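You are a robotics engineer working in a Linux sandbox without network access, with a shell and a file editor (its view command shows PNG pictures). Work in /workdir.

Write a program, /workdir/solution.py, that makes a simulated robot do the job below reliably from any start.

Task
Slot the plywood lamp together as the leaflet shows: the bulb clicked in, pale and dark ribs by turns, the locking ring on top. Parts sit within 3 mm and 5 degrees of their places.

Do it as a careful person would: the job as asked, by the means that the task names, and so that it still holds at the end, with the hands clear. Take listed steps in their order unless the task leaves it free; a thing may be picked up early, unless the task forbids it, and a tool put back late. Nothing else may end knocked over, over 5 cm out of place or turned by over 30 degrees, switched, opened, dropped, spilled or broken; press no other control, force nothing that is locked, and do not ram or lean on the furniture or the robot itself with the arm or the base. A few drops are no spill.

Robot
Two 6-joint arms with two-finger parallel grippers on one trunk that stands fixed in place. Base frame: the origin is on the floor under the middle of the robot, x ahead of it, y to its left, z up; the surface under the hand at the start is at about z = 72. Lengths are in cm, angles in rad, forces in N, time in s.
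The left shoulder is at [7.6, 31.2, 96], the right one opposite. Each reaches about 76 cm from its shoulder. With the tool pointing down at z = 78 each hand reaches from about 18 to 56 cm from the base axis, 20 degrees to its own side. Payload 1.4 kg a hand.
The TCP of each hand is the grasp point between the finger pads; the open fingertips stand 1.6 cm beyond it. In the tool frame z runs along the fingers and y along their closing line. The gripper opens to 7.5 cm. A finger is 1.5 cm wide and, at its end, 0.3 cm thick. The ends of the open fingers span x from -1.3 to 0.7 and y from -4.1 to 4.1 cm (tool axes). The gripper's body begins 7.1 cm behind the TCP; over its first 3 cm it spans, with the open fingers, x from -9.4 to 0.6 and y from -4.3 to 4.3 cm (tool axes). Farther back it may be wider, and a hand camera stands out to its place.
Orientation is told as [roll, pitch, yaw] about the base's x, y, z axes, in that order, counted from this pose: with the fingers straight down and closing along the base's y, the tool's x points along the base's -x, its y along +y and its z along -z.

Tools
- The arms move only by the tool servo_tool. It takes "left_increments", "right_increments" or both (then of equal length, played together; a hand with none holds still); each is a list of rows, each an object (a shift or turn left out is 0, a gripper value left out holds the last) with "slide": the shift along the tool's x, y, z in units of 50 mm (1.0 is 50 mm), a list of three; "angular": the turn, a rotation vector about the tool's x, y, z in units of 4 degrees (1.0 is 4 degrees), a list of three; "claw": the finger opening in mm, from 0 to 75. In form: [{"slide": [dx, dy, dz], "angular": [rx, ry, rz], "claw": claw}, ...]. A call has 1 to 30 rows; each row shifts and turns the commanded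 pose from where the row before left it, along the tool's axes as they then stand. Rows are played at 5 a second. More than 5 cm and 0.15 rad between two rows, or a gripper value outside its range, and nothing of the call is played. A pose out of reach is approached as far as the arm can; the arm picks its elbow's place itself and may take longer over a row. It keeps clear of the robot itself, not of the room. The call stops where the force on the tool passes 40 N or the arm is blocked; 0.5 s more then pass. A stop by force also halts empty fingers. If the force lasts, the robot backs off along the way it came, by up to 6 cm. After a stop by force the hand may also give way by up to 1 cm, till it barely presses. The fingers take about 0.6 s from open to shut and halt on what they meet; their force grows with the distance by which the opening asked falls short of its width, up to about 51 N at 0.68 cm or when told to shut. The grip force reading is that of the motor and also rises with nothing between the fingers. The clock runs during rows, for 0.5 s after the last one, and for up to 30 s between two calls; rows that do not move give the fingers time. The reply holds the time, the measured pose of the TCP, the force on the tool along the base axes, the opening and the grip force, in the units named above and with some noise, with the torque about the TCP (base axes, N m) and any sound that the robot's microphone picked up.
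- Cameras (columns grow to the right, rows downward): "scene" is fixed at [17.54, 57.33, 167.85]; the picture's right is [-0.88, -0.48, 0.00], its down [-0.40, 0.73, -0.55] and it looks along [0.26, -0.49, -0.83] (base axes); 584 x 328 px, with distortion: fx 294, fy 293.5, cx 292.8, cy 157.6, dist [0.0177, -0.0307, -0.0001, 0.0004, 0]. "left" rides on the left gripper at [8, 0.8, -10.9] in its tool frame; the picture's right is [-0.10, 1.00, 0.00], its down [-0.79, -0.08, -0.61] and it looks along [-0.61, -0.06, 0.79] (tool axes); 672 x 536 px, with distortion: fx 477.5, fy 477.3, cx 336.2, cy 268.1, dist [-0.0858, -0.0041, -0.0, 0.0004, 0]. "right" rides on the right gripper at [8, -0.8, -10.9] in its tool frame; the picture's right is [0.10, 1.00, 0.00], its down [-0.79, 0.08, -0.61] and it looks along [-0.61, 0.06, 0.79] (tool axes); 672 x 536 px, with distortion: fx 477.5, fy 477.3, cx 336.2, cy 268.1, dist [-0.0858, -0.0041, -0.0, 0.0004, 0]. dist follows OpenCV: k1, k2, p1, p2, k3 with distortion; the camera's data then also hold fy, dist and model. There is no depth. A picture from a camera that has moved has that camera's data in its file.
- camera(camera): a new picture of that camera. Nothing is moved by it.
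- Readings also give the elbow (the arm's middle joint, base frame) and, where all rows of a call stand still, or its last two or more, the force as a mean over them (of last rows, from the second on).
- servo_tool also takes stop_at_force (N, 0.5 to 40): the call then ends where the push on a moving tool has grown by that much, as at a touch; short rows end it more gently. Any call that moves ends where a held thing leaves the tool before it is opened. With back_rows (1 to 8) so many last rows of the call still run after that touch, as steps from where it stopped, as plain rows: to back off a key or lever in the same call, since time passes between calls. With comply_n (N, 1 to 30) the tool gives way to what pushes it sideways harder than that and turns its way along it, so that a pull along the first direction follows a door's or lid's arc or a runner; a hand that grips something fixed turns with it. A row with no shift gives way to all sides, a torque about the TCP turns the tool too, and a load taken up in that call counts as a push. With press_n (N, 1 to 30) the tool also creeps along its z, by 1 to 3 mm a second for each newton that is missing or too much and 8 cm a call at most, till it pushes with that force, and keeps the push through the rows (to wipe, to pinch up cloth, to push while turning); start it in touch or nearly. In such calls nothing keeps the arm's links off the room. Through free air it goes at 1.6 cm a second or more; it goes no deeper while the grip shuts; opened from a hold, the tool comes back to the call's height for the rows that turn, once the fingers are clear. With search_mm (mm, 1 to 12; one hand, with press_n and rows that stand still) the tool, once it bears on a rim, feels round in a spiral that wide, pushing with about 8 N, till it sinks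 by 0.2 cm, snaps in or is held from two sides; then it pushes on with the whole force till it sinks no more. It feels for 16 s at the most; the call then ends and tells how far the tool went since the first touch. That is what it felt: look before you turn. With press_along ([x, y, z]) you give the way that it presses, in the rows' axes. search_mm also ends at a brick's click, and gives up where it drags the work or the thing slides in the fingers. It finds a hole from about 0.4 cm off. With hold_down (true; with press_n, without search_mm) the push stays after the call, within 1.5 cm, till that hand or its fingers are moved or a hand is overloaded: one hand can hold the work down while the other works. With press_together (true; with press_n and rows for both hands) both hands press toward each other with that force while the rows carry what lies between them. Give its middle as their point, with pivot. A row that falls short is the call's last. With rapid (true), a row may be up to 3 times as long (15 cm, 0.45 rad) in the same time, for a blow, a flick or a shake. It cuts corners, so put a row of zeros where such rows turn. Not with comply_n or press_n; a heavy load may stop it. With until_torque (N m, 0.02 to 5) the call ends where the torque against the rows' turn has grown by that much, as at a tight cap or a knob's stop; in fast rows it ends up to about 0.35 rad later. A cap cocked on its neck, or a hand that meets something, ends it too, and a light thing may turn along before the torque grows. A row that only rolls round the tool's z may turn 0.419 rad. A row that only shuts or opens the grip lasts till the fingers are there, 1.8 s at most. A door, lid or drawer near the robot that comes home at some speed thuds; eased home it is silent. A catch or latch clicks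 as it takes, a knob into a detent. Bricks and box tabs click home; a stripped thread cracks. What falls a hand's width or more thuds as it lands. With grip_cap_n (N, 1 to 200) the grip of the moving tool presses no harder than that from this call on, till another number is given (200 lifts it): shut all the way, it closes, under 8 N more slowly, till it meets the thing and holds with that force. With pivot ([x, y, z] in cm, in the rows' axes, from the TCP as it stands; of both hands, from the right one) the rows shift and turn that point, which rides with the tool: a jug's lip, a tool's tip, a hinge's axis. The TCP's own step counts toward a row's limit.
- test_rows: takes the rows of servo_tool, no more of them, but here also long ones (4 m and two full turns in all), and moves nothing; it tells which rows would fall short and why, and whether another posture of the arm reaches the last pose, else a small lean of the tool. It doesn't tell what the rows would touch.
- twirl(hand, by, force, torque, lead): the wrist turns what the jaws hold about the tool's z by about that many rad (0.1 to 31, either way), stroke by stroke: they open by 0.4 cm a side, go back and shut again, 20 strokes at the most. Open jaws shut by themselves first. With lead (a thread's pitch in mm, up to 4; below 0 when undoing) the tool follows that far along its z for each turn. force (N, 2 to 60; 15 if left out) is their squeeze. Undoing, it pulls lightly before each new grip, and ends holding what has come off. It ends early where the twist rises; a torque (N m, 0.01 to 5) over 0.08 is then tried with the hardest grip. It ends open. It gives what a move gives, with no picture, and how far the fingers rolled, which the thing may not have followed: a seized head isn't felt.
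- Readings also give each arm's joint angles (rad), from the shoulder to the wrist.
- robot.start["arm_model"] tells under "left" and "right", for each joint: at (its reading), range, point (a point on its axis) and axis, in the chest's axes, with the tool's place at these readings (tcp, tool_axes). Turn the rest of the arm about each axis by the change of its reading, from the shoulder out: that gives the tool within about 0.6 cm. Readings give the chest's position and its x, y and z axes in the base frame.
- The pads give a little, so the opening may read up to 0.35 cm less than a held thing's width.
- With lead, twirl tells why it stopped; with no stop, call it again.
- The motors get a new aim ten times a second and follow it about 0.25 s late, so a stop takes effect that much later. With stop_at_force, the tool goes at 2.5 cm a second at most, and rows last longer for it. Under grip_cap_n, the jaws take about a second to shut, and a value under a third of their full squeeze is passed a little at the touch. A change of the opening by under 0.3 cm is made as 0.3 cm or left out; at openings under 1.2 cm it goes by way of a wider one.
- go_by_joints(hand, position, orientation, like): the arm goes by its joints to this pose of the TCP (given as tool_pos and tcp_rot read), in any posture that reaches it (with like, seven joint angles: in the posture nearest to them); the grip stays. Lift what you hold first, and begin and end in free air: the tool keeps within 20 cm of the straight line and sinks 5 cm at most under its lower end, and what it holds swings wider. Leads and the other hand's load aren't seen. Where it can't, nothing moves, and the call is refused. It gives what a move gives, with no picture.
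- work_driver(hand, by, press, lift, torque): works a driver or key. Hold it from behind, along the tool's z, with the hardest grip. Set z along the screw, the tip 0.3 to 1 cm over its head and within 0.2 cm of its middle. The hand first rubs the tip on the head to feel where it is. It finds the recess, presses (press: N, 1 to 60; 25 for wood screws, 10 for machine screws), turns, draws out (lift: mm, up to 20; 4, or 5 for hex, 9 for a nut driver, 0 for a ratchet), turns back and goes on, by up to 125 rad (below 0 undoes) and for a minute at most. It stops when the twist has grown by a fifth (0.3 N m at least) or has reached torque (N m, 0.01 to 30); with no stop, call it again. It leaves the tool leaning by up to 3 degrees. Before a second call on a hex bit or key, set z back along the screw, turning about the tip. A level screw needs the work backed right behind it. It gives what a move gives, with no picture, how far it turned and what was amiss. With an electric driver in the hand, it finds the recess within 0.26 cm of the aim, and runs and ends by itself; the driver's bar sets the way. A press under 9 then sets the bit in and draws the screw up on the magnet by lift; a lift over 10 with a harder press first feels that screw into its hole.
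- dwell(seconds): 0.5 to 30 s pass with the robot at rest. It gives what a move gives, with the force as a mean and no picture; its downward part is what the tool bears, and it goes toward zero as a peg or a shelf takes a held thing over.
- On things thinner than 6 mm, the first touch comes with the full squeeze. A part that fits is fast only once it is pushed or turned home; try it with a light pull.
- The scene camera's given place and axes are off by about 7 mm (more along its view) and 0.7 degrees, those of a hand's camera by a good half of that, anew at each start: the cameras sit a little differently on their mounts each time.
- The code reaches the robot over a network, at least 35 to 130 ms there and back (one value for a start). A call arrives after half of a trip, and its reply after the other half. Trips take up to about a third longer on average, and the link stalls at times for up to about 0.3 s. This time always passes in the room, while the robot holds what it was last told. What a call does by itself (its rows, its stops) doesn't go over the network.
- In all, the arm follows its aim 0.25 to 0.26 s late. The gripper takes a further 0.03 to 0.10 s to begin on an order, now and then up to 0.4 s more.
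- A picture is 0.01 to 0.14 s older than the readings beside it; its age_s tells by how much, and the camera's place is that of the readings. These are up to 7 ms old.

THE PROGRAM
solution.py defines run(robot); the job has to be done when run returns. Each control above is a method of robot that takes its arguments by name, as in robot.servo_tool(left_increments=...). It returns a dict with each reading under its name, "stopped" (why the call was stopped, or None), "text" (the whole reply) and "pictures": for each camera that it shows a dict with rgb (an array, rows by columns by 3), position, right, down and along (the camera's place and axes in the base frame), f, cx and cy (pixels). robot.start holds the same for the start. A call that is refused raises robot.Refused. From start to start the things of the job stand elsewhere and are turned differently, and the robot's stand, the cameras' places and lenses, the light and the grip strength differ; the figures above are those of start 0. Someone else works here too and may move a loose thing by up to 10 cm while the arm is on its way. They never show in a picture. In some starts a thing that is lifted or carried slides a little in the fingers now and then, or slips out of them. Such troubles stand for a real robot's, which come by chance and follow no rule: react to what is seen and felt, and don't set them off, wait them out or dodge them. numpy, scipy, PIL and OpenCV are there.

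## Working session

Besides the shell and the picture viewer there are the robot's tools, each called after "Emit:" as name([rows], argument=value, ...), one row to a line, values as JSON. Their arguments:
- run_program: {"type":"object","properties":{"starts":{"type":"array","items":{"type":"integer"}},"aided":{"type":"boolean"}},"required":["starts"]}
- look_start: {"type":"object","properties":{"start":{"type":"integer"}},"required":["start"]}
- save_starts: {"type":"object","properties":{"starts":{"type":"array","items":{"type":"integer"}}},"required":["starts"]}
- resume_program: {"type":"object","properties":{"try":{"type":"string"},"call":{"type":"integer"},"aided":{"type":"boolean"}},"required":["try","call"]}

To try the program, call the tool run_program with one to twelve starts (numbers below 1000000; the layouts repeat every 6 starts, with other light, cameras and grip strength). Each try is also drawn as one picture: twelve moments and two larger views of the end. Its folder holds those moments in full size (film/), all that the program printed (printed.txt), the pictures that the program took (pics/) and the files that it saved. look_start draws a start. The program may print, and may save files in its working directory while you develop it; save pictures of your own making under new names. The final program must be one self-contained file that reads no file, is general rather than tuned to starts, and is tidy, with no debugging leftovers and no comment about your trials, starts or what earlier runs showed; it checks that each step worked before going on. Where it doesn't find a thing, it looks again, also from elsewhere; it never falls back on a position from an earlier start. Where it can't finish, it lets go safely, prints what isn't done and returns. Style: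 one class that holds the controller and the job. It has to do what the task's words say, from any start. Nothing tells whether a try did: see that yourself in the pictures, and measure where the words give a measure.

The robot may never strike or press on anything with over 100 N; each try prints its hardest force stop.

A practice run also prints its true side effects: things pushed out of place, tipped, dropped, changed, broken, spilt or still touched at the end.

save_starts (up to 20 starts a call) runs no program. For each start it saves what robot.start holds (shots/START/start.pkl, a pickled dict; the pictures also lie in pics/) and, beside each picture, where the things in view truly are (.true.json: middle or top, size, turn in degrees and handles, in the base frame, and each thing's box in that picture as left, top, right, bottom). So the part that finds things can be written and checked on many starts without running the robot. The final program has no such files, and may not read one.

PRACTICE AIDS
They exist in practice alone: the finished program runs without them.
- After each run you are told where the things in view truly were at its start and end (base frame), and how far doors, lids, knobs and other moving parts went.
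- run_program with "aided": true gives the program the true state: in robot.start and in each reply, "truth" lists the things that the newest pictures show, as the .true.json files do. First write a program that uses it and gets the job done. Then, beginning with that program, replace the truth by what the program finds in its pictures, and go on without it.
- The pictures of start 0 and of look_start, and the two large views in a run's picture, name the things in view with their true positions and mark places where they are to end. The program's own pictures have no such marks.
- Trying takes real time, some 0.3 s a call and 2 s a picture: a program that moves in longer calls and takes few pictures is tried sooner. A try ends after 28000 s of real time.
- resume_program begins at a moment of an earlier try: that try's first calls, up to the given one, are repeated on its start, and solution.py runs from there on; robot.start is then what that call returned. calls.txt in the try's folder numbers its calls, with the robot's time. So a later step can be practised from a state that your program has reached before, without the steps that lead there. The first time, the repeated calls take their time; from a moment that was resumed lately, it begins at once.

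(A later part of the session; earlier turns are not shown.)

```bash
cd /workdir; cat dev/p1_geom.py dev/p2_vision.py
```

```text
from contextlib import suppress
from functools import partial
from types import SimpleNamespace

import cv2
import numpy as np
from scipy.ndimage import map_coordinates
from scipy.optimize import least_squares
from scipy.spatial import ConvexHull
from scipy.spatial.transform import Rotation

HANDS = ("left", "right")
OTHER = {"left": "right", "right": "left"}
SIDE = {"left": 1, "right": -1}
JOINTS = [0, 1, 3, 4, 5, 6]  # the third of the seven readings is a dummy
STIFFNESS = np.array([80.0, 80, 80, 15, 12, 12])  # of the joints, N m per rad
EX, EY, EZ = np.eye(3)
TOOL_DOWN = np.diag([-1.0, 1.0, -1.0])
TABLE = 72.0
CLEAR = 95.0  # an empty hand at this height passes over every part
WORK_X = 44.0  # how far ahead of the robot the lamp stands while it is built
WORK_BEARING = 152.0  # from the lamp to the slot that the left hand fills; mirrored for the right

# ------------------------------------------------------------------ poses (4 x 4, cm)


def turn(vector):
    """Rotation matrix of a rotation vector."""
    return cv2.Rodrigues(np.asarray(vector, float))[0]


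def pose_of(place=(0, 0, 0), axes=None):
    pose = np.eye(4)
    pose[:3, 3] = place
    if axes is not None:
        pose[:3, :3] = axes
    return pose


def shift(x=0.0, y=0.0, z=0.0):
    return pose_of((x, y, z))


def spin(degrees, axis=EZ):
    return pose_of(axes=turn(np.radians(degrees) * axis))


def tool_at(place, yaw=0.0, tilt=0.0):
    """Tool pose whose fingers point down and, by `tilt` degrees, toward the bearing `yaw`."""
    return pose_of(place) @ spin(yaw) @ spin(-tilt, EY) @ pose_of(axes=TOOL_DOWN)


def inverse(pose):
    return pose_of(-pose[:3, :3].T @ pose[:3, 3], pose[:3, :3].T)


def carry(pose, points):
    return np.asarray(points, float) @ pose[:3, :3].T + pose[:3, 3]


def step_of(vector):
    """Pose of a shift and a rotation vector, six numbers in all."""
    return pose_of(vector[:3], turn(vector[3:]))


def gap(start, end):
    """The six numbers that lead from one pose to another, in the first one's axes."""
    relative = inverse(start) @ end
    return np.r_[relative[:3, 3], Rotation.from_matrix(relative[:3, :3]).as_rotvec()]


def between(start, end, share):
    return start @ step_of(gap(start, end) * share)


def bearing(vector):
    return np.degrees(np.arctan2(vector[1], vector[0]))


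def heading(degrees):
    return np.array([np.cos(np.radians(degrees)), np.sin(np.radians(degrees)), 0.0])


def wrap(degrees, period=360.0):
    return (degrees + period / 2) % period - period / 2


def upright(pose, height=None):
    """The same place and heading with the z axis vertical."""
    place = np.r_[pose[:2, 3], pose[2, 3] if height is None else height]
    return pose_of(place) @ spin(bearing(pose[:2, 0] + [pose[1, 1], -pose[0, 1]]))


def raised(pose, height=CLEAR):
    return shift(z=max(0.0, height - pose[2, 3])) @ pose


def clearance(solids, points):
    """About how far the nearest of the points lies from convex solids (negative: inside)."""
    points = np.c_[points, np.ones(len(points))]
    return min((points @ ConvexHull(solid).equations.T).max(1).min() for solid in solids)


def square(axes):
    """The rotation matrix nearest to rounded axes."""
    left, _, right = np.linalg.svd(axes)
    return left @ right


# ------------------------------------------------------------------ arm kinematics


def chain_of(start, hand):
    model = start["arm_model"][hand]
    chest = pose_of(start["chest position"], square(np.array(start["chest axes"]).T))
    axes = np.array(model["axis"])[JOINTS] @ chest[:3, :3].T
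    return SimpleNamespace(
        zero=np.array(model["at"])[JOINTS], limits=np.array(model["range"])[JOINTS],
        points=carry(chest, np.array(model["point"])[JOINTS]),
        axes=axes / np.linalg.norm(axes, axis=1)[:, None],
        tool=chest @ pose_of(model["tcp"], square(np.array(model["tool_axes"]).T)))


def forward(chain, joints):
    """Tool pose, and a point on and the direction of each joint's axis."""
    rotation, offset = np.eye(3), np.zeros(3)
    points, axes = np.zeros((2, 6, 3))
    for i in range(6):
        points[i], axes[i] = rotation @ chain.points[i] + offset, rotation @ chain.axes[i]
        bend = turn(axes[i] * (joints[i] - chain.zero[i]))
        rotation, offset = bend @ rotation, bend @ (offset - points[i]) + points[i]
    return pose_of(offset, rotation) @ chain.tool, points, axes


def solve_joints(chain, goal, joints=(0, 0.6, 1.3, 0.9, 1.57, 0)):
    """Joint angles for a tool pose and their least distance from a limit (negative: out of reach)."""
    joints = np.array(joints, float)
    weights = np.array([1, 1, 1, 20, 20, 20])
    for _ in range(50):
        pose, points, axes = forward(chain, joints)
        error = (gap(pose, goal).reshape(2, 3) @ pose[:3, :3].T).ravel() * weights
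        if error @ error < 1e-6:
            break
        jacobian = np.c_[np.cross(axes, pose[:3, 3] - points), axes].T * weights[:, None]
        change = np.linalg.solve(jacobian.T @ jacobian + 0.3 * np.eye(6), jacobian.T @ error)
        joints += change * min(1.0, 0.4 / np.abs(change).max())
        joints[2] = max(joints[2], 0.0)
    margin = np.minimum(joints - chain.limits[:, 0], chain.limits[:, 1] - joints).min()
    return joints, margin if error @ error < 0.01 else -1.0


def flex(chain, joints, faults):
    """True tool pose in the frame of the read one, from six joint offsets and four sags."""
    pose, points, axes = forward(chain, joints)
    hand = 0.75 * points[5] + 0.25 * pose[:3, 3]
    masses = np.array([[0, 0, 0], [1, 0.8, 1], [1, 0.8, 0], [1, 0, 0], [1, 0, 0], [0, 0, 0]])
    levers = masses @ np.array([hand, points[3], points[2]]) - masses.sum(1)[:, None] * points
    torques = levers[:, 0] * axes[:, 1] - levers[:, 1] * axes[:, 0]
    sag = np.r_[0, faults[6:] / [100, 50, 10, 10], 0] * torques
    return inverse(pose) @ forward(chain, joints + faults[:6] + sag)[0]


# ------------------------------------------------------------------ pictures and edge fitting
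# An outline is an array with one row per edge point: place (3), tangent (3), the direction
# toward the brighter or warmer side (3), and which of the following the edge shows in.

BRIGHT, WARM, EITHER, PALE = range(4)  # brighter, warmer, any change, brighter or warmer
GRIPPER_ROW = 425  # the gripper's body covers the picture from this row on


def camera_pose(picture):
    return pose_of(picture["position"], square(np.array([picture[k] for k in ("right", "down", "along")]).T))


def view_of(picture):
    rgb = picture["rgb"].astype(np.float32)
    grey = cv2.GaussianBlur(cv2.cvtColor(rgb, cv2.COLOR_RGB2GRAY), (0, 0), 0.6)
    warm = 250 * (0.7 * rgb[..., 0] + 0.3 * rgb[..., 1] - rgb[..., 2]) / (rgb.max(2) + 60)
    return SimpleNamespace(
        rgb=rgb, layers=(grey, cv2.GaussianBlur(warm, (0, 0), 0.9)), told=camera_pose(picture),
        lens=np.array([[picture["f"], 0, picture["cx"]], [0, picture["fy"], picture["cy"]], [0, 0, 1.0]]),
        dist=np.array(picture["dist"], float), free=np.ones(grey.shape, np.uint8), responses=None)


def pixels(view, points):
    """Pixels of points given in the camera's frame."""
    depth = np.maximum(points[..., 2], 0.5)
    x, y = points[..., 0] / depth, points[..., 1] / depth
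    k1, k2, p1, p2, k3 = view.dist
    rr = np.minimum(x * x + y * y, 2.0)
    gain = 1 + rr * (k1 + rr * (k2 + rr * k3))
    u = x * gain + 2 * p1 * x * y + p2 * (rr + 2 * x * x)
    v = y * gain + 2 * p2 * x * y + p1 * (rr + 2 * y * y)
    return np.stack([view.lens[0, 0] * u + view.lens[0, 2], view.lens[1, 1] * v + view.lens[1, 2]], -1)


def project(view, points):
    return pixels(view, carry(inverse(view.pose), points))


def is_free(view, uv):
    """Which pixels lie in the picture and are not known to be covered."""
    height, width = view.free.shape
    u = np.clip(uv[..., 0] + 0.5, 0, width - 1).astype(int)
    v = np.clip(uv[..., 1] + 0.5, 0, height - 1).astype(int)
    return (view.free[v, u] > 0) & (u > 2) & (v > 2) & (u < width - 3) & (v < height - 3)


def shades(view, layer, points):
    """A layer's values where points show; 0 where they do not."""
    uv = project(view, points)
    return map_coordinates(view.layers[layer], uv.T[::-1], order=1) * is_free(view, uv)


def covered(view, solids, margin=3):
    """A copy of the view with convex solids (arrays of points) marked as covering it."""
    free = view.free.copy()
    for solid in solids:
        points = carry(inverse(view.pose), solid)
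        if points[:, 2].min() > 1:
            hull = cv2.convexHull(np.clip(pixels(view, points), -3000, 3000).astype(np.int32))
            cv2.fillConvexPoly(free, hull, 0)
            cv2.polylines(free, [hull], True, 0, 2 * margin + 1)
    return SimpleNamespace(**{**vars(view), "free": free})


def line(start, end, count, side, layer=BRIGHT):
    start, end = np.array(start, float), np.array(end, float)
    share = (np.arange(count)[:, None] + 0.7) / (count + 0.4)
    rest = np.r_[(end - start) / np.linalg.norm(end - start), side, layer]
    return np.c_[start + share * (end - start), np.tile(rest, (count, 1))]


def arc(radius, height, degrees, outward, layer=BRIGHT):
    """Points of a level circle; `outward` is 1 if the outside is the brighter side, else -1."""
    angles = np.radians(np.asarray(degrees, float))
    out = np.c_[np.cos(angles), np.sin(angles), 0 * angles]
    return np.c_[radius * out + height * EZ, np.cross(EZ, out), outward * out, np.full(len(out), layer)]


def any_edge(outline):
    """The same outline, whichever of its sides is the brighter."""
    return np.c_[outline[:, :9], np.full(len(outline), EITHER)]


def placed(pose, outline):
    axes = pose[:3, :3].T
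    return np.c_[carry(pose, outline[:, :3]), outline[:, 3:6] @ axes, outline[:, 6:9] @ axes, outline[:, 9]]


def draw(view, outline, relative):
    """Pixels and unit normals (toward the brighter side) of an outline posed in the camera's frame."""
    axes = relative[:3, :3].T
    points = carry(relative, outline[:, :3])
    uv = pixels(view, points)
    along = pixels(view, points + 0.01 * outline[:, 3:6] @ axes) - uv
    aside = pixels(view, points + 0.01 * outline[:, 6:9] @ axes) - uv
    normal = along[..., ::-1] * [1, -1] / (np.linalg.norm(along, axis=-1, keepdims=True) + 1e-9)
    return uv, normal * np.where((normal * aside).sum(-1, keepdims=True) < 0, -1, 1)


def find_edges(view, outline, relative, reach):
    """For the outline's visible points, the nearest fitting edges within `reach` pixels."""
    uv, normal = draw(view, outline, relative)
    seen = is_free(view, uv)
    outline, uv, normal = outline[seen], uv[seen], normal[seen]
    offsets = np.arange(-reach - 1.0, reach + 1.1, 0.5)
    spots = uv[:, None] + offsets[:, None] * normal[:, None]
    grey, warm = (map_coordinates(layer, [spots[..., 1], spots[..., 0]], order=1, mode="nearest")
                  for layer in view.layers)
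    grey, warm = grey[:, 2:] - grey[:, :-2], warm[:, 2:] - warm[:, :-2]
    slope = np.choose(outline[:, 9:].astype(int), [grey, warm, np.hypot(grey, warm), np.maximum(grey, warm)])
    before, middle, after = slope[:, :-2], slope[:, 1:-1], slope[:, 2:]
    peaks = (middle >= before) & (middle > after) & (middle > 3.5) & is_free(view, spots[:, 2:-2])
    merit = np.where(peaks, np.sqrt(np.abs(middle)) * np.exp(-0.7 * (offsets[2:-2] / reach) ** 2), 0)
    best = np.arange(len(uv)), merit.argmax(1)
    bend = np.minimum(before[best] - 2 * middle[best] + after[best], -1e-6)
    offset = offsets[2:-2][best[1]] + 0.5 * np.clip(0.5 * (before[best] - after[best]) / bend, -0.5, 0.5)
    found = merit[best] > 0
    return SimpleNamespace(points=outline[found, :3], normal=normal[found], seen=len(uv),
                           target=(uv + offset[:, None] * normal)[found])


def fit(views, outline_of, guess, slack, reaches=(8, 5, 3, 2)):
    """Refine a thing's pose until its outline lies on the edges of the pictures.

    `outline_of(eye)` gives the outline as seen from a place in the thing's frame; `slack` says how
    far the pose may differ from the guess (x, y, z in cm, then turns about them in degrees)."""
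    stiffness = np.diag(1 / (np.array(slack) * np.r_[1, 1, 1, np.radians([1, 1, 1])]) ** 2)
    pose = guess
    for reach in reaches:
        marks = [find_edges(view, outline_of((inverse(pose) @ view.pose)[:3, 3]), inverse(view.pose) @ pose, reach)
                 for view in views]
        for _ in range(4):
            rows, misses = [], []
            for view, mark in zip(views, marks):
                relative = inverse(view.pose) @ pose
                points = carry(relative, mark.points)
                uv = pixels(view, points)
                pull = np.stack([((pixels(view, points + 1e-3 * axis) - uv) * mark.normal).sum(1) / 1e-3
                                 for axis in relative[:3, :3].T], 1)
                rows.append(np.c_[pull, np.cross(mark.points, pull)])
                misses.append(((mark.target - uv) * mark.normal).sum(1))
            rows, misses = np.vstack(rows), np.concatenate(misses)
            scale = 0.2 * reach + 0.1
            weights = 1 / (1 + (misses / scale) ** 2) / (scale + 0.3) ** 2
            normal_matrix = rows.T @ (weights[:, None] * rows) + stiffness
            change = rows.T @ (weights * misses) + stiffness @ gap(pose, guess)
            pose = pose @ step_of(np.linalg.solve(normal_matrix, change))
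    hits, seen = int((np.abs(misses) < 1.0).sum()), sum(mark.seen for mark in marks)
    return SimpleNamespace(pose=pose, hits=hits, seen=seen, share=hits / max(seen, 1))


def edge_responses(view):
    """For each kind of edge and 16 directions: how clearly such an edge shows near each pixel."""
    if view.responses is None:
        slopes = [cv2.resize(np.dstack(np.gradient(cv2.GaussianBlur(layer, (0, 0), 0.7))[::-1]), None, fx=0.5,
                             fy=0.5, interpolation=cv2.INTER_AREA) for layer in view.layers]
        maps = np.zeros((4, 16) + slopes[0].shape[:2], np.float32)
        for layer, slope in enumerate(slopes):
            strength = np.linalg.norm(slope, axis=2) + 1e-6
            for k in range(16):
                agreement = np.maximum(slope @ heading(22.5 * k)[:2] / strength, 0) ** 8
                near = cv2.dilate((agreement * np.clip(strength / 4 - 0.3, 0, 1)).astype(np.float32), np.ones((3, 3)))
                maps[layer, k] = cv2.GaussianBlur(near, (0, 0), 0.7)
        maps[PALE] = maps[:2].max(0)
        maps[EITHER] = np.maximum(maps[PALE], np.roll(maps[PALE], 8, 0))
        view.responses = maps
    return view.responses


def search(view, outline_of, middle, radius, yaws=(0,), pitch=0.35, count=3):
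    """The likeliest few poses of a thing within `radius` of the pose `middle`, turned by one of `yaws`."""
    maps = edge_responses(view)
    steps = pitch * np.arange(-(radius // pitch), radius // pitch + 1)
    spots = np.stack(np.meshgrid(steps, steps, [0.0]), -1).reshape(-1, 3)
    spots = spots[np.linalg.norm(spots, axis=1) <= radius]
    to_camera = inverse(view.pose) @ middle
    seen_at = carry(to_camera, spots)
    spots = spots[(np.abs(seen_at[:, :2]) < 0.8 * seen_at[:, 2:] + 8).all(1)]
    tiles = np.round(spots[:, :2] / 7) @ [1000, 1]
    found = []
    for tile in np.unique(tiles):
        group = spots[tiles == tile]
        centre = group.mean(0)
        offsets = ((group - centre) @ to_camera[:3, :3].T).astype(np.float32)
        for yaw in yaws:
            relative = to_camera @ pose_of(centre) @ spin(yaw)
            outline = outline_of(inverse(relative)[:3, 3])
            outline = outline[np.linspace(0, len(outline) - 1, min(len(outline), 80)).astype(int)]
            normal = draw(view, outline, relative)[1]
            direction = np.round(np.arctan2(normal[:, 1], normal[:, 0]) * 8 / np.pi).astype(int) % 16
            uv = pixels(view, carry(relative, outline[:, :3]).astype(np.float32) + offsets[:, None])
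            seen = is_free(view, uv)
            u, v = (np.where(seen, uv[..., k] / 2, 0).astype(int) for k in (0, 1))
            score = (maps[outline[:, 9].astype(int), direction, v, u] * seen).sum(1) / (seen.sum(1) + 0.3 * len(outline))
            found.append((score.max(), middle @ pose_of(group[score.argmax()]) @ spin(yaw)))
    return [pose for _, pose in sorted(found, key=lambda item: -item[0])[:count]]
```

```bash
cd /workdir; cat dev/p3_parts.py
```

```text
# ------------------------------------------------------------------ the parts' shapes (cm)

FOOT_RADIUS, FOOT_HEIGHT = 9.5, 2.4
RECESS_RADIUS, RECESS_DEPTH = 2.52, 1.4
SLOT_INNER, SLOT_OUTER, SLOT_WIDTH = 5.39, 8.41, 0.42
BULB_RADIUS, BULB_HEIGHT = 1.4, 4.7
TUBE_RADIUS, TUBE_BORE, TUBE_LENGTH = 2.5, 2.15, 16.0
WHEEL_RADIUS, WHEEL_DISC, WHEEL_PLUG = 6.5, 0.6, 0.8
KNOB_RADIUS, KNOB_HEIGHT = 1.08, 2.0
RING_OUTER, RING_INNER, RING_THICKNESS = 8.3, 6.67, 0.6
RACK_HEIGHT, RACK_PITCH = 2.0, 3.6
RACK_BACK, RACK_FRONT, RACK_END = 3.6, 10.52, 11.15
RIB_THICKNESS = 0.4
# A rib's corners as distance from the lamp's axis and height above the foot.
RIB_TAB = [(5.1, 0), (5.39, 0), (5.39, -1.2), (5.59, -1.41), (8.19, -1.41), (8.39, -1.2), (8.39, 0), (9.02, 0)]
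RIB_BODY = [(9.02, 0), (9.8, 2.2), (10.19, 4.4), (10.29, 6.7), (9.96, 9.3), (9.3, 12), (8.0, 15.8), (6.58, 15.8),
            (6.58, 16.6), (6.0, 17.52), (5.2, 17.52), (5.2, 13), (6.0, 11.5), (6.93, 9.2), (7.32, 7), (7.18, 5.2),
            (6.26, 2.5), (5.1, 0)]
AROUND = np.arange(0, 360, 6.0)


def finger_outline(opening):
    """Silhouette of both fingers in the tool's frame."""
    one = placed(shift(y=opening / 2), np.vstack([
        line((0.56, 0.335, 1.27), (0.57, 0.69, -0.8), 10, EY), line((0.61, 0.59, -0.83), (0.635, 1.85, -3.9), 10, EY),
        line((-0.36, 0.02, 1.61), (0.57, 0.03, 1.63), 8, -EY), line((-3.29, 0.09, -1.47), (-0.55, 0, 1.62), 10, -EY)]))
    return np.vstack([one, placed(pose_of(axes=np.diag([1, -1, 1])), one)])


def finger_solids(opening):
    corners = np.array([(0.65, 0, 1.65), (0.65, 0.35, 1.65), (-0.6, 0, 1.65), (0.7, 0, -7), (0.7, 2.7, -5.8),
                        (-8.3, 0, -6), (-8.3, 2.5, -6)]) + [0, opening / 2, 0]
    return [corners, corners * [1, -1, 1]]


def flat_on_pads(held):
    """A rib's pose in the tool's frame with its faces laid against the finger pads."""
    across = EY * np.sign(held[1, 1])
    return pose_of(held[:3, 3] * [1, 0, 1], square(np.c_[held[:3, 0] * [1, 0, 1], across, held[:3, 2] * [1, 0, 1]]))


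def hand_solids(opening):
    body = [(x, y, z) for x in (-9.4, 0.8) for y in (-4.5, 4.5) for z in (-7, -10)]
    wrist = [(x, y, z) for x in (-8.5, -0.3) for y in (-4.5, 4.5) for z in (-10, -27)]
    camera = [(x, y, z) for x in (0, 10.3) for y in (-2.3, 2.3) for z in (-10.3, -13.8)]
    return finger_solids(opening) + [np.array(box, float) for box in (body, wrist, camera)]


def cylinder(radius, low, high):
    heights = np.linspace(low, high, int((high - low) / 2.5) + 2)
    return np.vstack([arc(radius, height, AROUND[::3], 1)[:, :3] for height in heights])


def slot_outline():
    half = SLOT_WIDTH / 2
    return np.vstack([line((SLOT_INNER, half, 0), (SLOT_OUTER, half, 0), 7, EY),
                      line((SLOT_INNER, -half, 0), (SLOT_OUTER, -half, 0), 7, -EY),
                      arc(SLOT_INNER, 0, [0], -1), arc(SLOT_OUTER, 0, [0], 1)])


def foot_outline(eye, slots=range(12), recess=True):
    """The foot's frame lies in the middle of its top face, x along slot 0."""
    slot = slot_outline()
    near = np.array([heading(angle) @ eye > FOOT_RADIUS + 1 for angle in AROUND])
    far = np.array([heading(angle) @ eye < FOOT_RADIUS - 1 for angle in AROUND])
    pieces = [placed(spin(30 * k), slot) for k in slots]
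    pieces += [arc(FOOT_RADIUS, 0, AROUND[near], -1), arc(FOOT_RADIUS, 0, AROUND[far], -1, PALE)]
    return np.vstack(pieces + [arc(RECESS_RADIUS, 0, AROUND[::2], 1)] * recess)


def flanks(radius, low, high, eye, count, layer=EITHER):
    """The two sides of an upright cylinder's silhouette."""
    half = np.degrees(np.arccos(min(radius / np.hypot(*eye[:2]), 1)))
    outs = [heading(bearing(eye) + half), heading(bearing(eye) - half)]
    return np.vstack([line(radius * out + low * EZ, radius * out + high * EZ, count, out, layer) for out in outs])


def bulb_outline(eye):
    """The bulb's frame lies in the middle of its underside."""
    middle = (BULB_HEIGHT - BULB_RADIUS) * EZ
    distance = np.linalg.norm(eye - middle)
    toward, side = (eye - middle) / distance, heading(bearing(eye) + 90)
    angles = np.radians(np.arange(-84, 85, 7.0))[:, None]
    out = np.cos(angles) * np.cross(toward, side) + np.sin(angles) * side
    lean = BULB_RADIUS / distance
    dome = np.c_[middle + BULB_RADIUS * (lean * toward + np.sqrt(1 - lean ** 2) * out), np.cross(toward, out), -out,
                 np.full(len(out), PALE)]
    return np.vstack([dome, arc(BULB_RADIUS, 2.95, bearing(eye) + np.arange(-70, 71, 7), -1, WARM)])


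def bulb_base_outline(eye):
    """What shows of a bulb between the fingers."""
    return np.vstack([flanks(BULB_RADIUS, 0, 1.5, eye, 5),
                      arc(BULB_RADIUS - 0.03, 0, bearing(eye) + np.arange(-60, 61, 5), 1, EITHER)])


def tube_outline(eye, lower_end=EITHER):
    """The tube's frame lies in the middle of its upper end."""
    pieces = [flanks(TUBE_RADIUS, -TUBE_LENGTH + 0.3, -0.3, eye, 20),
              arc(TUBE_RADIUS, -TUBE_LENGTH, bearing(eye) + np.arange(-60, 61, 10), -1, lower_end)]
    if eye[2] > 0.2 * np.hypot(*eye[:2]):
        return np.vstack(pieces + [arc(TUBE_RADIUS, 0, AROUND[::2], -1), arc(TUBE_BORE, 0, AROUND[::2], 1)])
    return np.vstack(pieces + [arc(TUBE_RADIUS, 0, bearing(eye) + np.arange(-60, 61, 10), 1, EITHER)])


def wheel_outline(eye):
    """The wheel's frame lies in the middle of its disc's top face, x along notch 0."""
    notch = [arc(5.15, 0, [0], -1, EITHER)]
    for side in (1, -1):
        notch += [line((5.15, 0.23 * side, 0), (6.08, 0.23 * side, 0), 3, side * EY, EITHER),
                  line((6.08, 0.23 * side, 0), (6.48, 0.45 * side, 0), 1, side * EY, EITHER)]
    notch = np.vstack(notch)
    pieces = [placed(spin(30 * k), notch) for k in range(12)]
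    for k in range(12):
        layer = BRIGHT if heading(30 * k + 15) @ eye > WHEEL_RADIUS + 2 else PALE
        pieces.append(arc(WHEEL_RADIUS, 0, 30 * k + np.arange(7, 24, 4), -1, layer))
    return np.vstack(pieces + [flanks(KNOB_RADIUS, 0.2, KNOB_HEIGHT - 0.4, eye, 4, BRIGHT),
                               arc(KNOB_RADIUS, 0, bearing(eye) + np.arange(-60, 61, 20), 1)])


def ring_outline(eye, lifted=False):
    """The ring's frame lies in the middle of its top face; lifted, it has anything behind it."""
    angles = np.arange(0, 360, 3.0)
    nearness = np.array([heading(angle) @ eye for angle in angles])
    near, far = angles[nearness > RING_OUTER + 4], angles[nearness < RING_INNER - 8]
    top = np.vstack([arc(RING_OUTER, 0, angles[nearness < RING_OUTER], -1, WARM), arc(RING_OUTER, 0, near, -1),
                     arc(RING_INNER, 0, angles[nearness > RING_INNER], 1, WARM), arc(RING_INNER, 0, far, 1)])
    lower = [arc(RING_OUTER, -RING_THICKNESS, near, 1), arc(RING_INNER, -RING_THICKNESS, far, 1)]
    return any_edge(np.vstack([top] + lower)) if lifted else top


def rib_outline(eye, tab=False):
    """A rib's frame is that of the foot with the rib in slot 0; a rack's that of a rib in its middle."""
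    half, pieces = RIB_THICKNESS / 2, []
    corners = np.insert(RIB_TAB[:-1] * tab + RIB_BODY, 1, 0, axis=1).astype(float)
    for start, end in zip(corners, corners[1:]):
        out = np.cross(EY, end - start)
        count = int(np.linalg.norm(end - start) / 0.4 + 0.5)
        for side in (1, -1):
            faces_eye, face_shows = out @ (eye - start) > 0, side * eye[1] > half
            if faces_eye or face_shows:
                brighter = side * EY if faces_eye else out
                pieces.append(line(start + side * half * EY, end + side * half * EY, count, brighter))
    for corner in corners[[4, 5] if tab else [0]]:
        ray = (corner - eye)[[0, 2]]
        if not tab or (ray[1] / ray[0] > 1) == (corner[0] < 8.3):
            pieces.append(line(corner - 0.15 * EY, corner + 0.15 * EY, 4, -EZ))
    return np.vstack(pieces)


def rack_place(index):
    return shift(y=RACK_PITCH * (index - 2.5))


def rack_outline(eye, ribs=None):
    """`ribs` gives the pose of the rib in each slot that holds one; by default all stand upright."""
    ribs = {k: rack_place(k) for k in range(6)} if ribs is None else ribs
    pieces = [line((RACK_FRONT, -RACK_END, 0), (RACK_FRONT, RACK_END, 0), 40, -EX),
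              line((RACK_BACK, -RACK_END, 0), (RACK_BACK, RACK_END, 0), 30, EX, WARM)]
    for side in (1, -1):
        corner = np.array([RACK_FRONT, side * RACK_END, 0])
        pieces.append(line((RACK_BACK, side * RACK_END, 0), corner, 16, -side * EY, WARM))
        pieces.append(line(corner, corner - RACK_HEIGHT * EZ, 6, side * EY))
    pieces += [placed(rack_place(k), slot_outline()) for k in range(6) if k not in ribs]
    return np.vstack(pieces + [placed(pose, rib_outline(carry(inverse(pose), eye))[::3]) for pose in ribs.values()])


RIB_SOLIDS = [np.array([(r, y, h) for r, h in piece for y in (-0.2, 0.2)])
              for piece in (RIB_TAB[1:-1], RIB_BODY[:4] + RIB_BODY[-4:], RIB_BODY[3:-3])]
RIB_AREA = cv2.dilate(cv2.fillPoly(np.zeros((220, 120), np.uint8), [np.int32(np.add(RIB_BODY, [0, 2]) * 10)], 1),
                      np.ones((4, 4)))  # in mm, from 2 cm under the foot's top


def in_sight(points, eye, slots, core):
    """Which points (foot's frame) are hidden by neither the foot, the ribs in `slots` nor the cylinders of `core`."""
    rays = eye - points + 1e-6
    hidden = points[:, 2] < -0.3
    for slot in slots:
        axes = spin(30 * slot)[:3, :3]
        starts, ways = points @ axes, rays @ axes
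        for side in (-0.25, 0.25):
            share = (side - starts[:, 1]) / ways[:, 1]
            spots = 10 * (starts + share[:, None] * ways + 2 * EZ)
            across = RIB_AREA[np.clip(spots[:, 2], 0, 219).astype(int), np.clip(spots[:, 0], 0, 119).astype(int)]
            hidden |= (share > 0) & (share < 1) & (across > 0)
    for radius, low, high in core:
        first, last = np.sort(np.clip(([[low], [high]] - points[:, 2]) / rays[:, 2], 0.01, 1), axis=0)
        nearest = np.clip(-(points * rays)[:, :2].sum(1) / (rays[:, :2] ** 2).sum(1), first, last)
        hidden |= (last > first) & (np.hypot(*(points + nearest[:, None] * rays)[:, :2].T) < radius + 0.15)
    return ~hidden


def lamp_outline(eye, slots, core):
    """The foot, and the lower ends of the ribs that stand in it."""
    foot = foot_outline(eye, [slot for slot in range(12) if slot not in slots], recess=len(core) < 2)
    pieces = [foot[in_sight(foot[:, :3], eye, slots, core)]]
    for slot in slots:
        place = spin(30 * slot)
        own_eye = eye @ place[:3, :3]
        side = np.sign(own_eye[1])
        rib = np.vstack([rib_outline(own_eye), line((5.3, 0.2 * side, 0), (9, 0.2 * side, 0), 7, side * EY)])
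        rib = placed(place, rib[rib[:, 2] < 2.2])
        pieces.append(rib[in_sight(rib[:, :3], eye, set(slots) - {slot}, core)])
    return np.vstack(pieces)


# Ways to rub a part about on the rim of its seat: strokes through sways, in the part's frame.
SPIRAL = [[-0.5 * EZ]] + [[k / 16 * heading(45 * k), (k + 1) / 16 * heading(45 * k + 45)] for k in range(3, 24, 2)]
ACROSS = [[-0.7 * EZ], [1.3 * EY], [-1.3 * EY], [-EZ], [-1.2 * EZ]]

# What is known of each kind of part.
#   level: the height of its frame where it lies at first
#   slack, yaws, least: how it is fitted to pictures there; held_...: the same between the fingers
#   grip: the tool's pose in its frame; opening, width: of the fingers before and while they hold it
#   seat: the height of its frame above the foot in the lamp; hover: how far above that it is brought
#   posts: from which bearings and at what heights the other hand looks at it there; own_view: the holding hand looks too
#   tip: its point that touches first; depth: how far it sinks from there
#   push, strokes: how it seeks its seat; home: the forces that press it home
BULB = SimpleNamespace(
    name="bulb", outline=bulb_outline, solids=[cylinder(BULB_RADIUS, 0, BULB_HEIGHT)], level=TABLE,
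    slack=(0.5, 0.5, 0.15, 0.1, 0.1, 0.01), yaws=(0,), least=25,
    held_outline=bulb_base_outline, held_slack=(0.2, 0.2, 0.5, 2, 2, 0.01),
    grip=tool_at((0, 0, 3.2), 0, 5), opening=4.5, width=2.7, seat=-RECESS_DEPTH, hover=4.0,
    posts=((55, 8),), own_view=True, tip=0 * EZ, depth=0.85, push=2.5, strokes=SPIRAL, home=(5, 10, 15, 20, 25, 30))
TUBE = SimpleNamespace(
    name="tube", outline=tube_outline, solids=[cylinder(TUBE_RADIUS, -TUBE_LENGTH, 0)], level=TABLE + TUBE_LENGTH,
    slack=(0.5, 0.5, 0.5, 0.7, 0.7, 0.01), yaws=(0,), least=30,
    held_outline=lambda eye: tube_outline(eye, BRIGHT), held_slack=(0.5, 0.5, 0.7, 2, 2, 0.01),
    grip=tool_at((0, 0, -4), 0, 45), opening=7.5, width=4.9, seat=TUBE_LENGTH - RECESS_DEPTH, hover=7.4,
    posts=((84, 6), (48, 6)), own_view=False, tip=-TUBE_LENGTH * EZ, depth=RECESS_DEPTH, push=2.0, strokes=SPIRAL, home=(3, 4, 6))
WHEEL = SimpleNamespace(
    name="wheel", outline=wheel_outline, level=TABLE + WHEEL_DISC + WHEEL_PLUG,
    solids=[cylinder(WHEEL_RADIUS, -WHEEL_DISC, 0), cylinder(KNOB_RADIUS, 0, KNOB_HEIGHT)],
    slack=(0.5, 0.5, 0.5, 1, 1, 3), yaws=range(-12, 13, 6), least=45,
    held_outline=wheel_outline, held_slack=(0.5, 0.5, 0.7, 3, 3, 3),
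    grip=tool_at((0, 0, 2.0), 0, 18), opening=4.2, width=2.05, seat=TUBE.seat + WHEEL_DISC, hover=4.0,
    posts=((55, 8),), own_view=False, tip=-(WHEEL_DISC + WHEEL_PLUG) * EZ, depth=WHEEL_PLUG, push=1.5, strokes=SPIRAL, home=(3, 4))
RIB = SimpleNamespace(
    name="rib", solids=RIB_SOLIDS, level=TABLE + RACK_HEIGHT, slack=(1, 1, 0.7, 1, 1, 3), least=45,
    held_outline=lambda eye: rib_outline(eye, tab=True), held_slack=(0.5, 0.06, 0.5, 0.12, 3, 0.12),
    grip=tool_at((9.4, 0, 6.3), 180, 45), opening=1.6, width=0.35, seat=0.0, hover=3.2,
    posts=((55, 8),), own_view=True, tip=np.array([6.9, 0, -1.4]), depth=1.4, push=1.5, strokes=ACROSS, home=(3, 4, 6))
RING = SimpleNamespace(
    name="ring", outline=ring_outline, solids=[cylinder(RING_OUTER, -RING_THICKNESS, 0)], level=TABLE + 1.6,
    slack=(0.5, 0.5, 0.5, 1, 1, 0.01), yaws=(0,), least=45,
    held_outline=lambda eye: ring_outline(eye, lifted=True), held_slack=(0.5, 0.5, 0.7, 3, 3, 0.01),
    grip=tool_at((-0.5, 7.485, 0.45), 0, 22), opening=3.4, width=1.55, seat=15.8 + RING_THICKNESS, hover=5.0,
    posts=((55, 14),), own_view=False, tip=-RING_THICKNESS * EZ, depth=1.7)
KINDS = {kind.name: kind for kind in (BULB, TUBE, WHEEL, RING)}
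CORE = [(BULB_RADIUS, 0, 3.3), (TUBE_RADIUS, 0, TUBE.seat), (WHEEL_RADIUS, TUBE.seat, WHEEL.seat)]


def spot_foot(view):
    """Find the bare foot by its slots, even if the camera's pose is off by some degrees."""
    grey = view.layers[BRIGHT]
    ground = cv2.morphologyEx(grey, cv2.MORPH_CLOSE, np.ones((15, 15)))
    dark = ((grey < 0.6 * ground) & (ground > 90) & (view.free > 0)).astype(np.uint8)
    middles, ends = [], []
    for contour in cv2.findContours(dark, cv2.RETR_LIST, cv2.CHAIN_APPROX_NONE)[0]:
        if 20 < len(contour) < 300:
            rays = cv2.undistortPoints(contour.astype(float), view.lens, view.dist)[:, 0]
            rays = np.c_[rays, np.ones(len(rays))] @ view.pose[:3, :3].T
            spots = view.pose[:3, 3] + rays * (TABLE + FOOT_HEIGHT - view.pose[2, 3]) / np.minimum(rays[:, 2:], -0.05)
            middle = spots.mean(0)
            axes = np.linalg.svd(spots - middle, full_matrices=False)[2]
            length, width = np.ptp((spots - middle) @ axes[:2].T, axis=0)
            if 2.2 < length < 4.2 and width < 0.9:
                middles += [middle, middle]
                ends += [middle + 6.9 * axes[0], middle - 6.9 * axes[0]]
    if not ends:
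        return None
    middles, ends = np.array(middles), np.array(ends)
    close = np.linalg.norm(ends[:, None] - ends, axis=2) < 2.0
    members = close[close.sum(1).argmax()]
    if members.sum() < 5:
        return None
    centre, middles = ends[members].mean(0), middles[members]
    angles = np.radians([bearing(middle - centre) for middle in middles])
    yaw = np.angle(np.exp(12j * angles).sum()) / 12
    model = np.array([6.9 * heading(30 * k) for k in np.round((angles - yaw) * 6 / np.pi)])
    guess, target = pose_of(centre) @ spin(np.degrees(yaw)), project(view, middles)
    change = least_squares(lambda x: np.r_[(project(view, carry(guess @ step_of(x), model)) - target).ravel(), 8 * x[3:]],
                           np.zeros(6), loss="soft_l1").x
    result = fit([view], foot_outline, guess @ step_of(change), (3, 3, 3, 8, 8, 8), (6, 4, 3, 2, 2))
    return result.pose if result.share > 0.6 and result.hits > 90 else None
```

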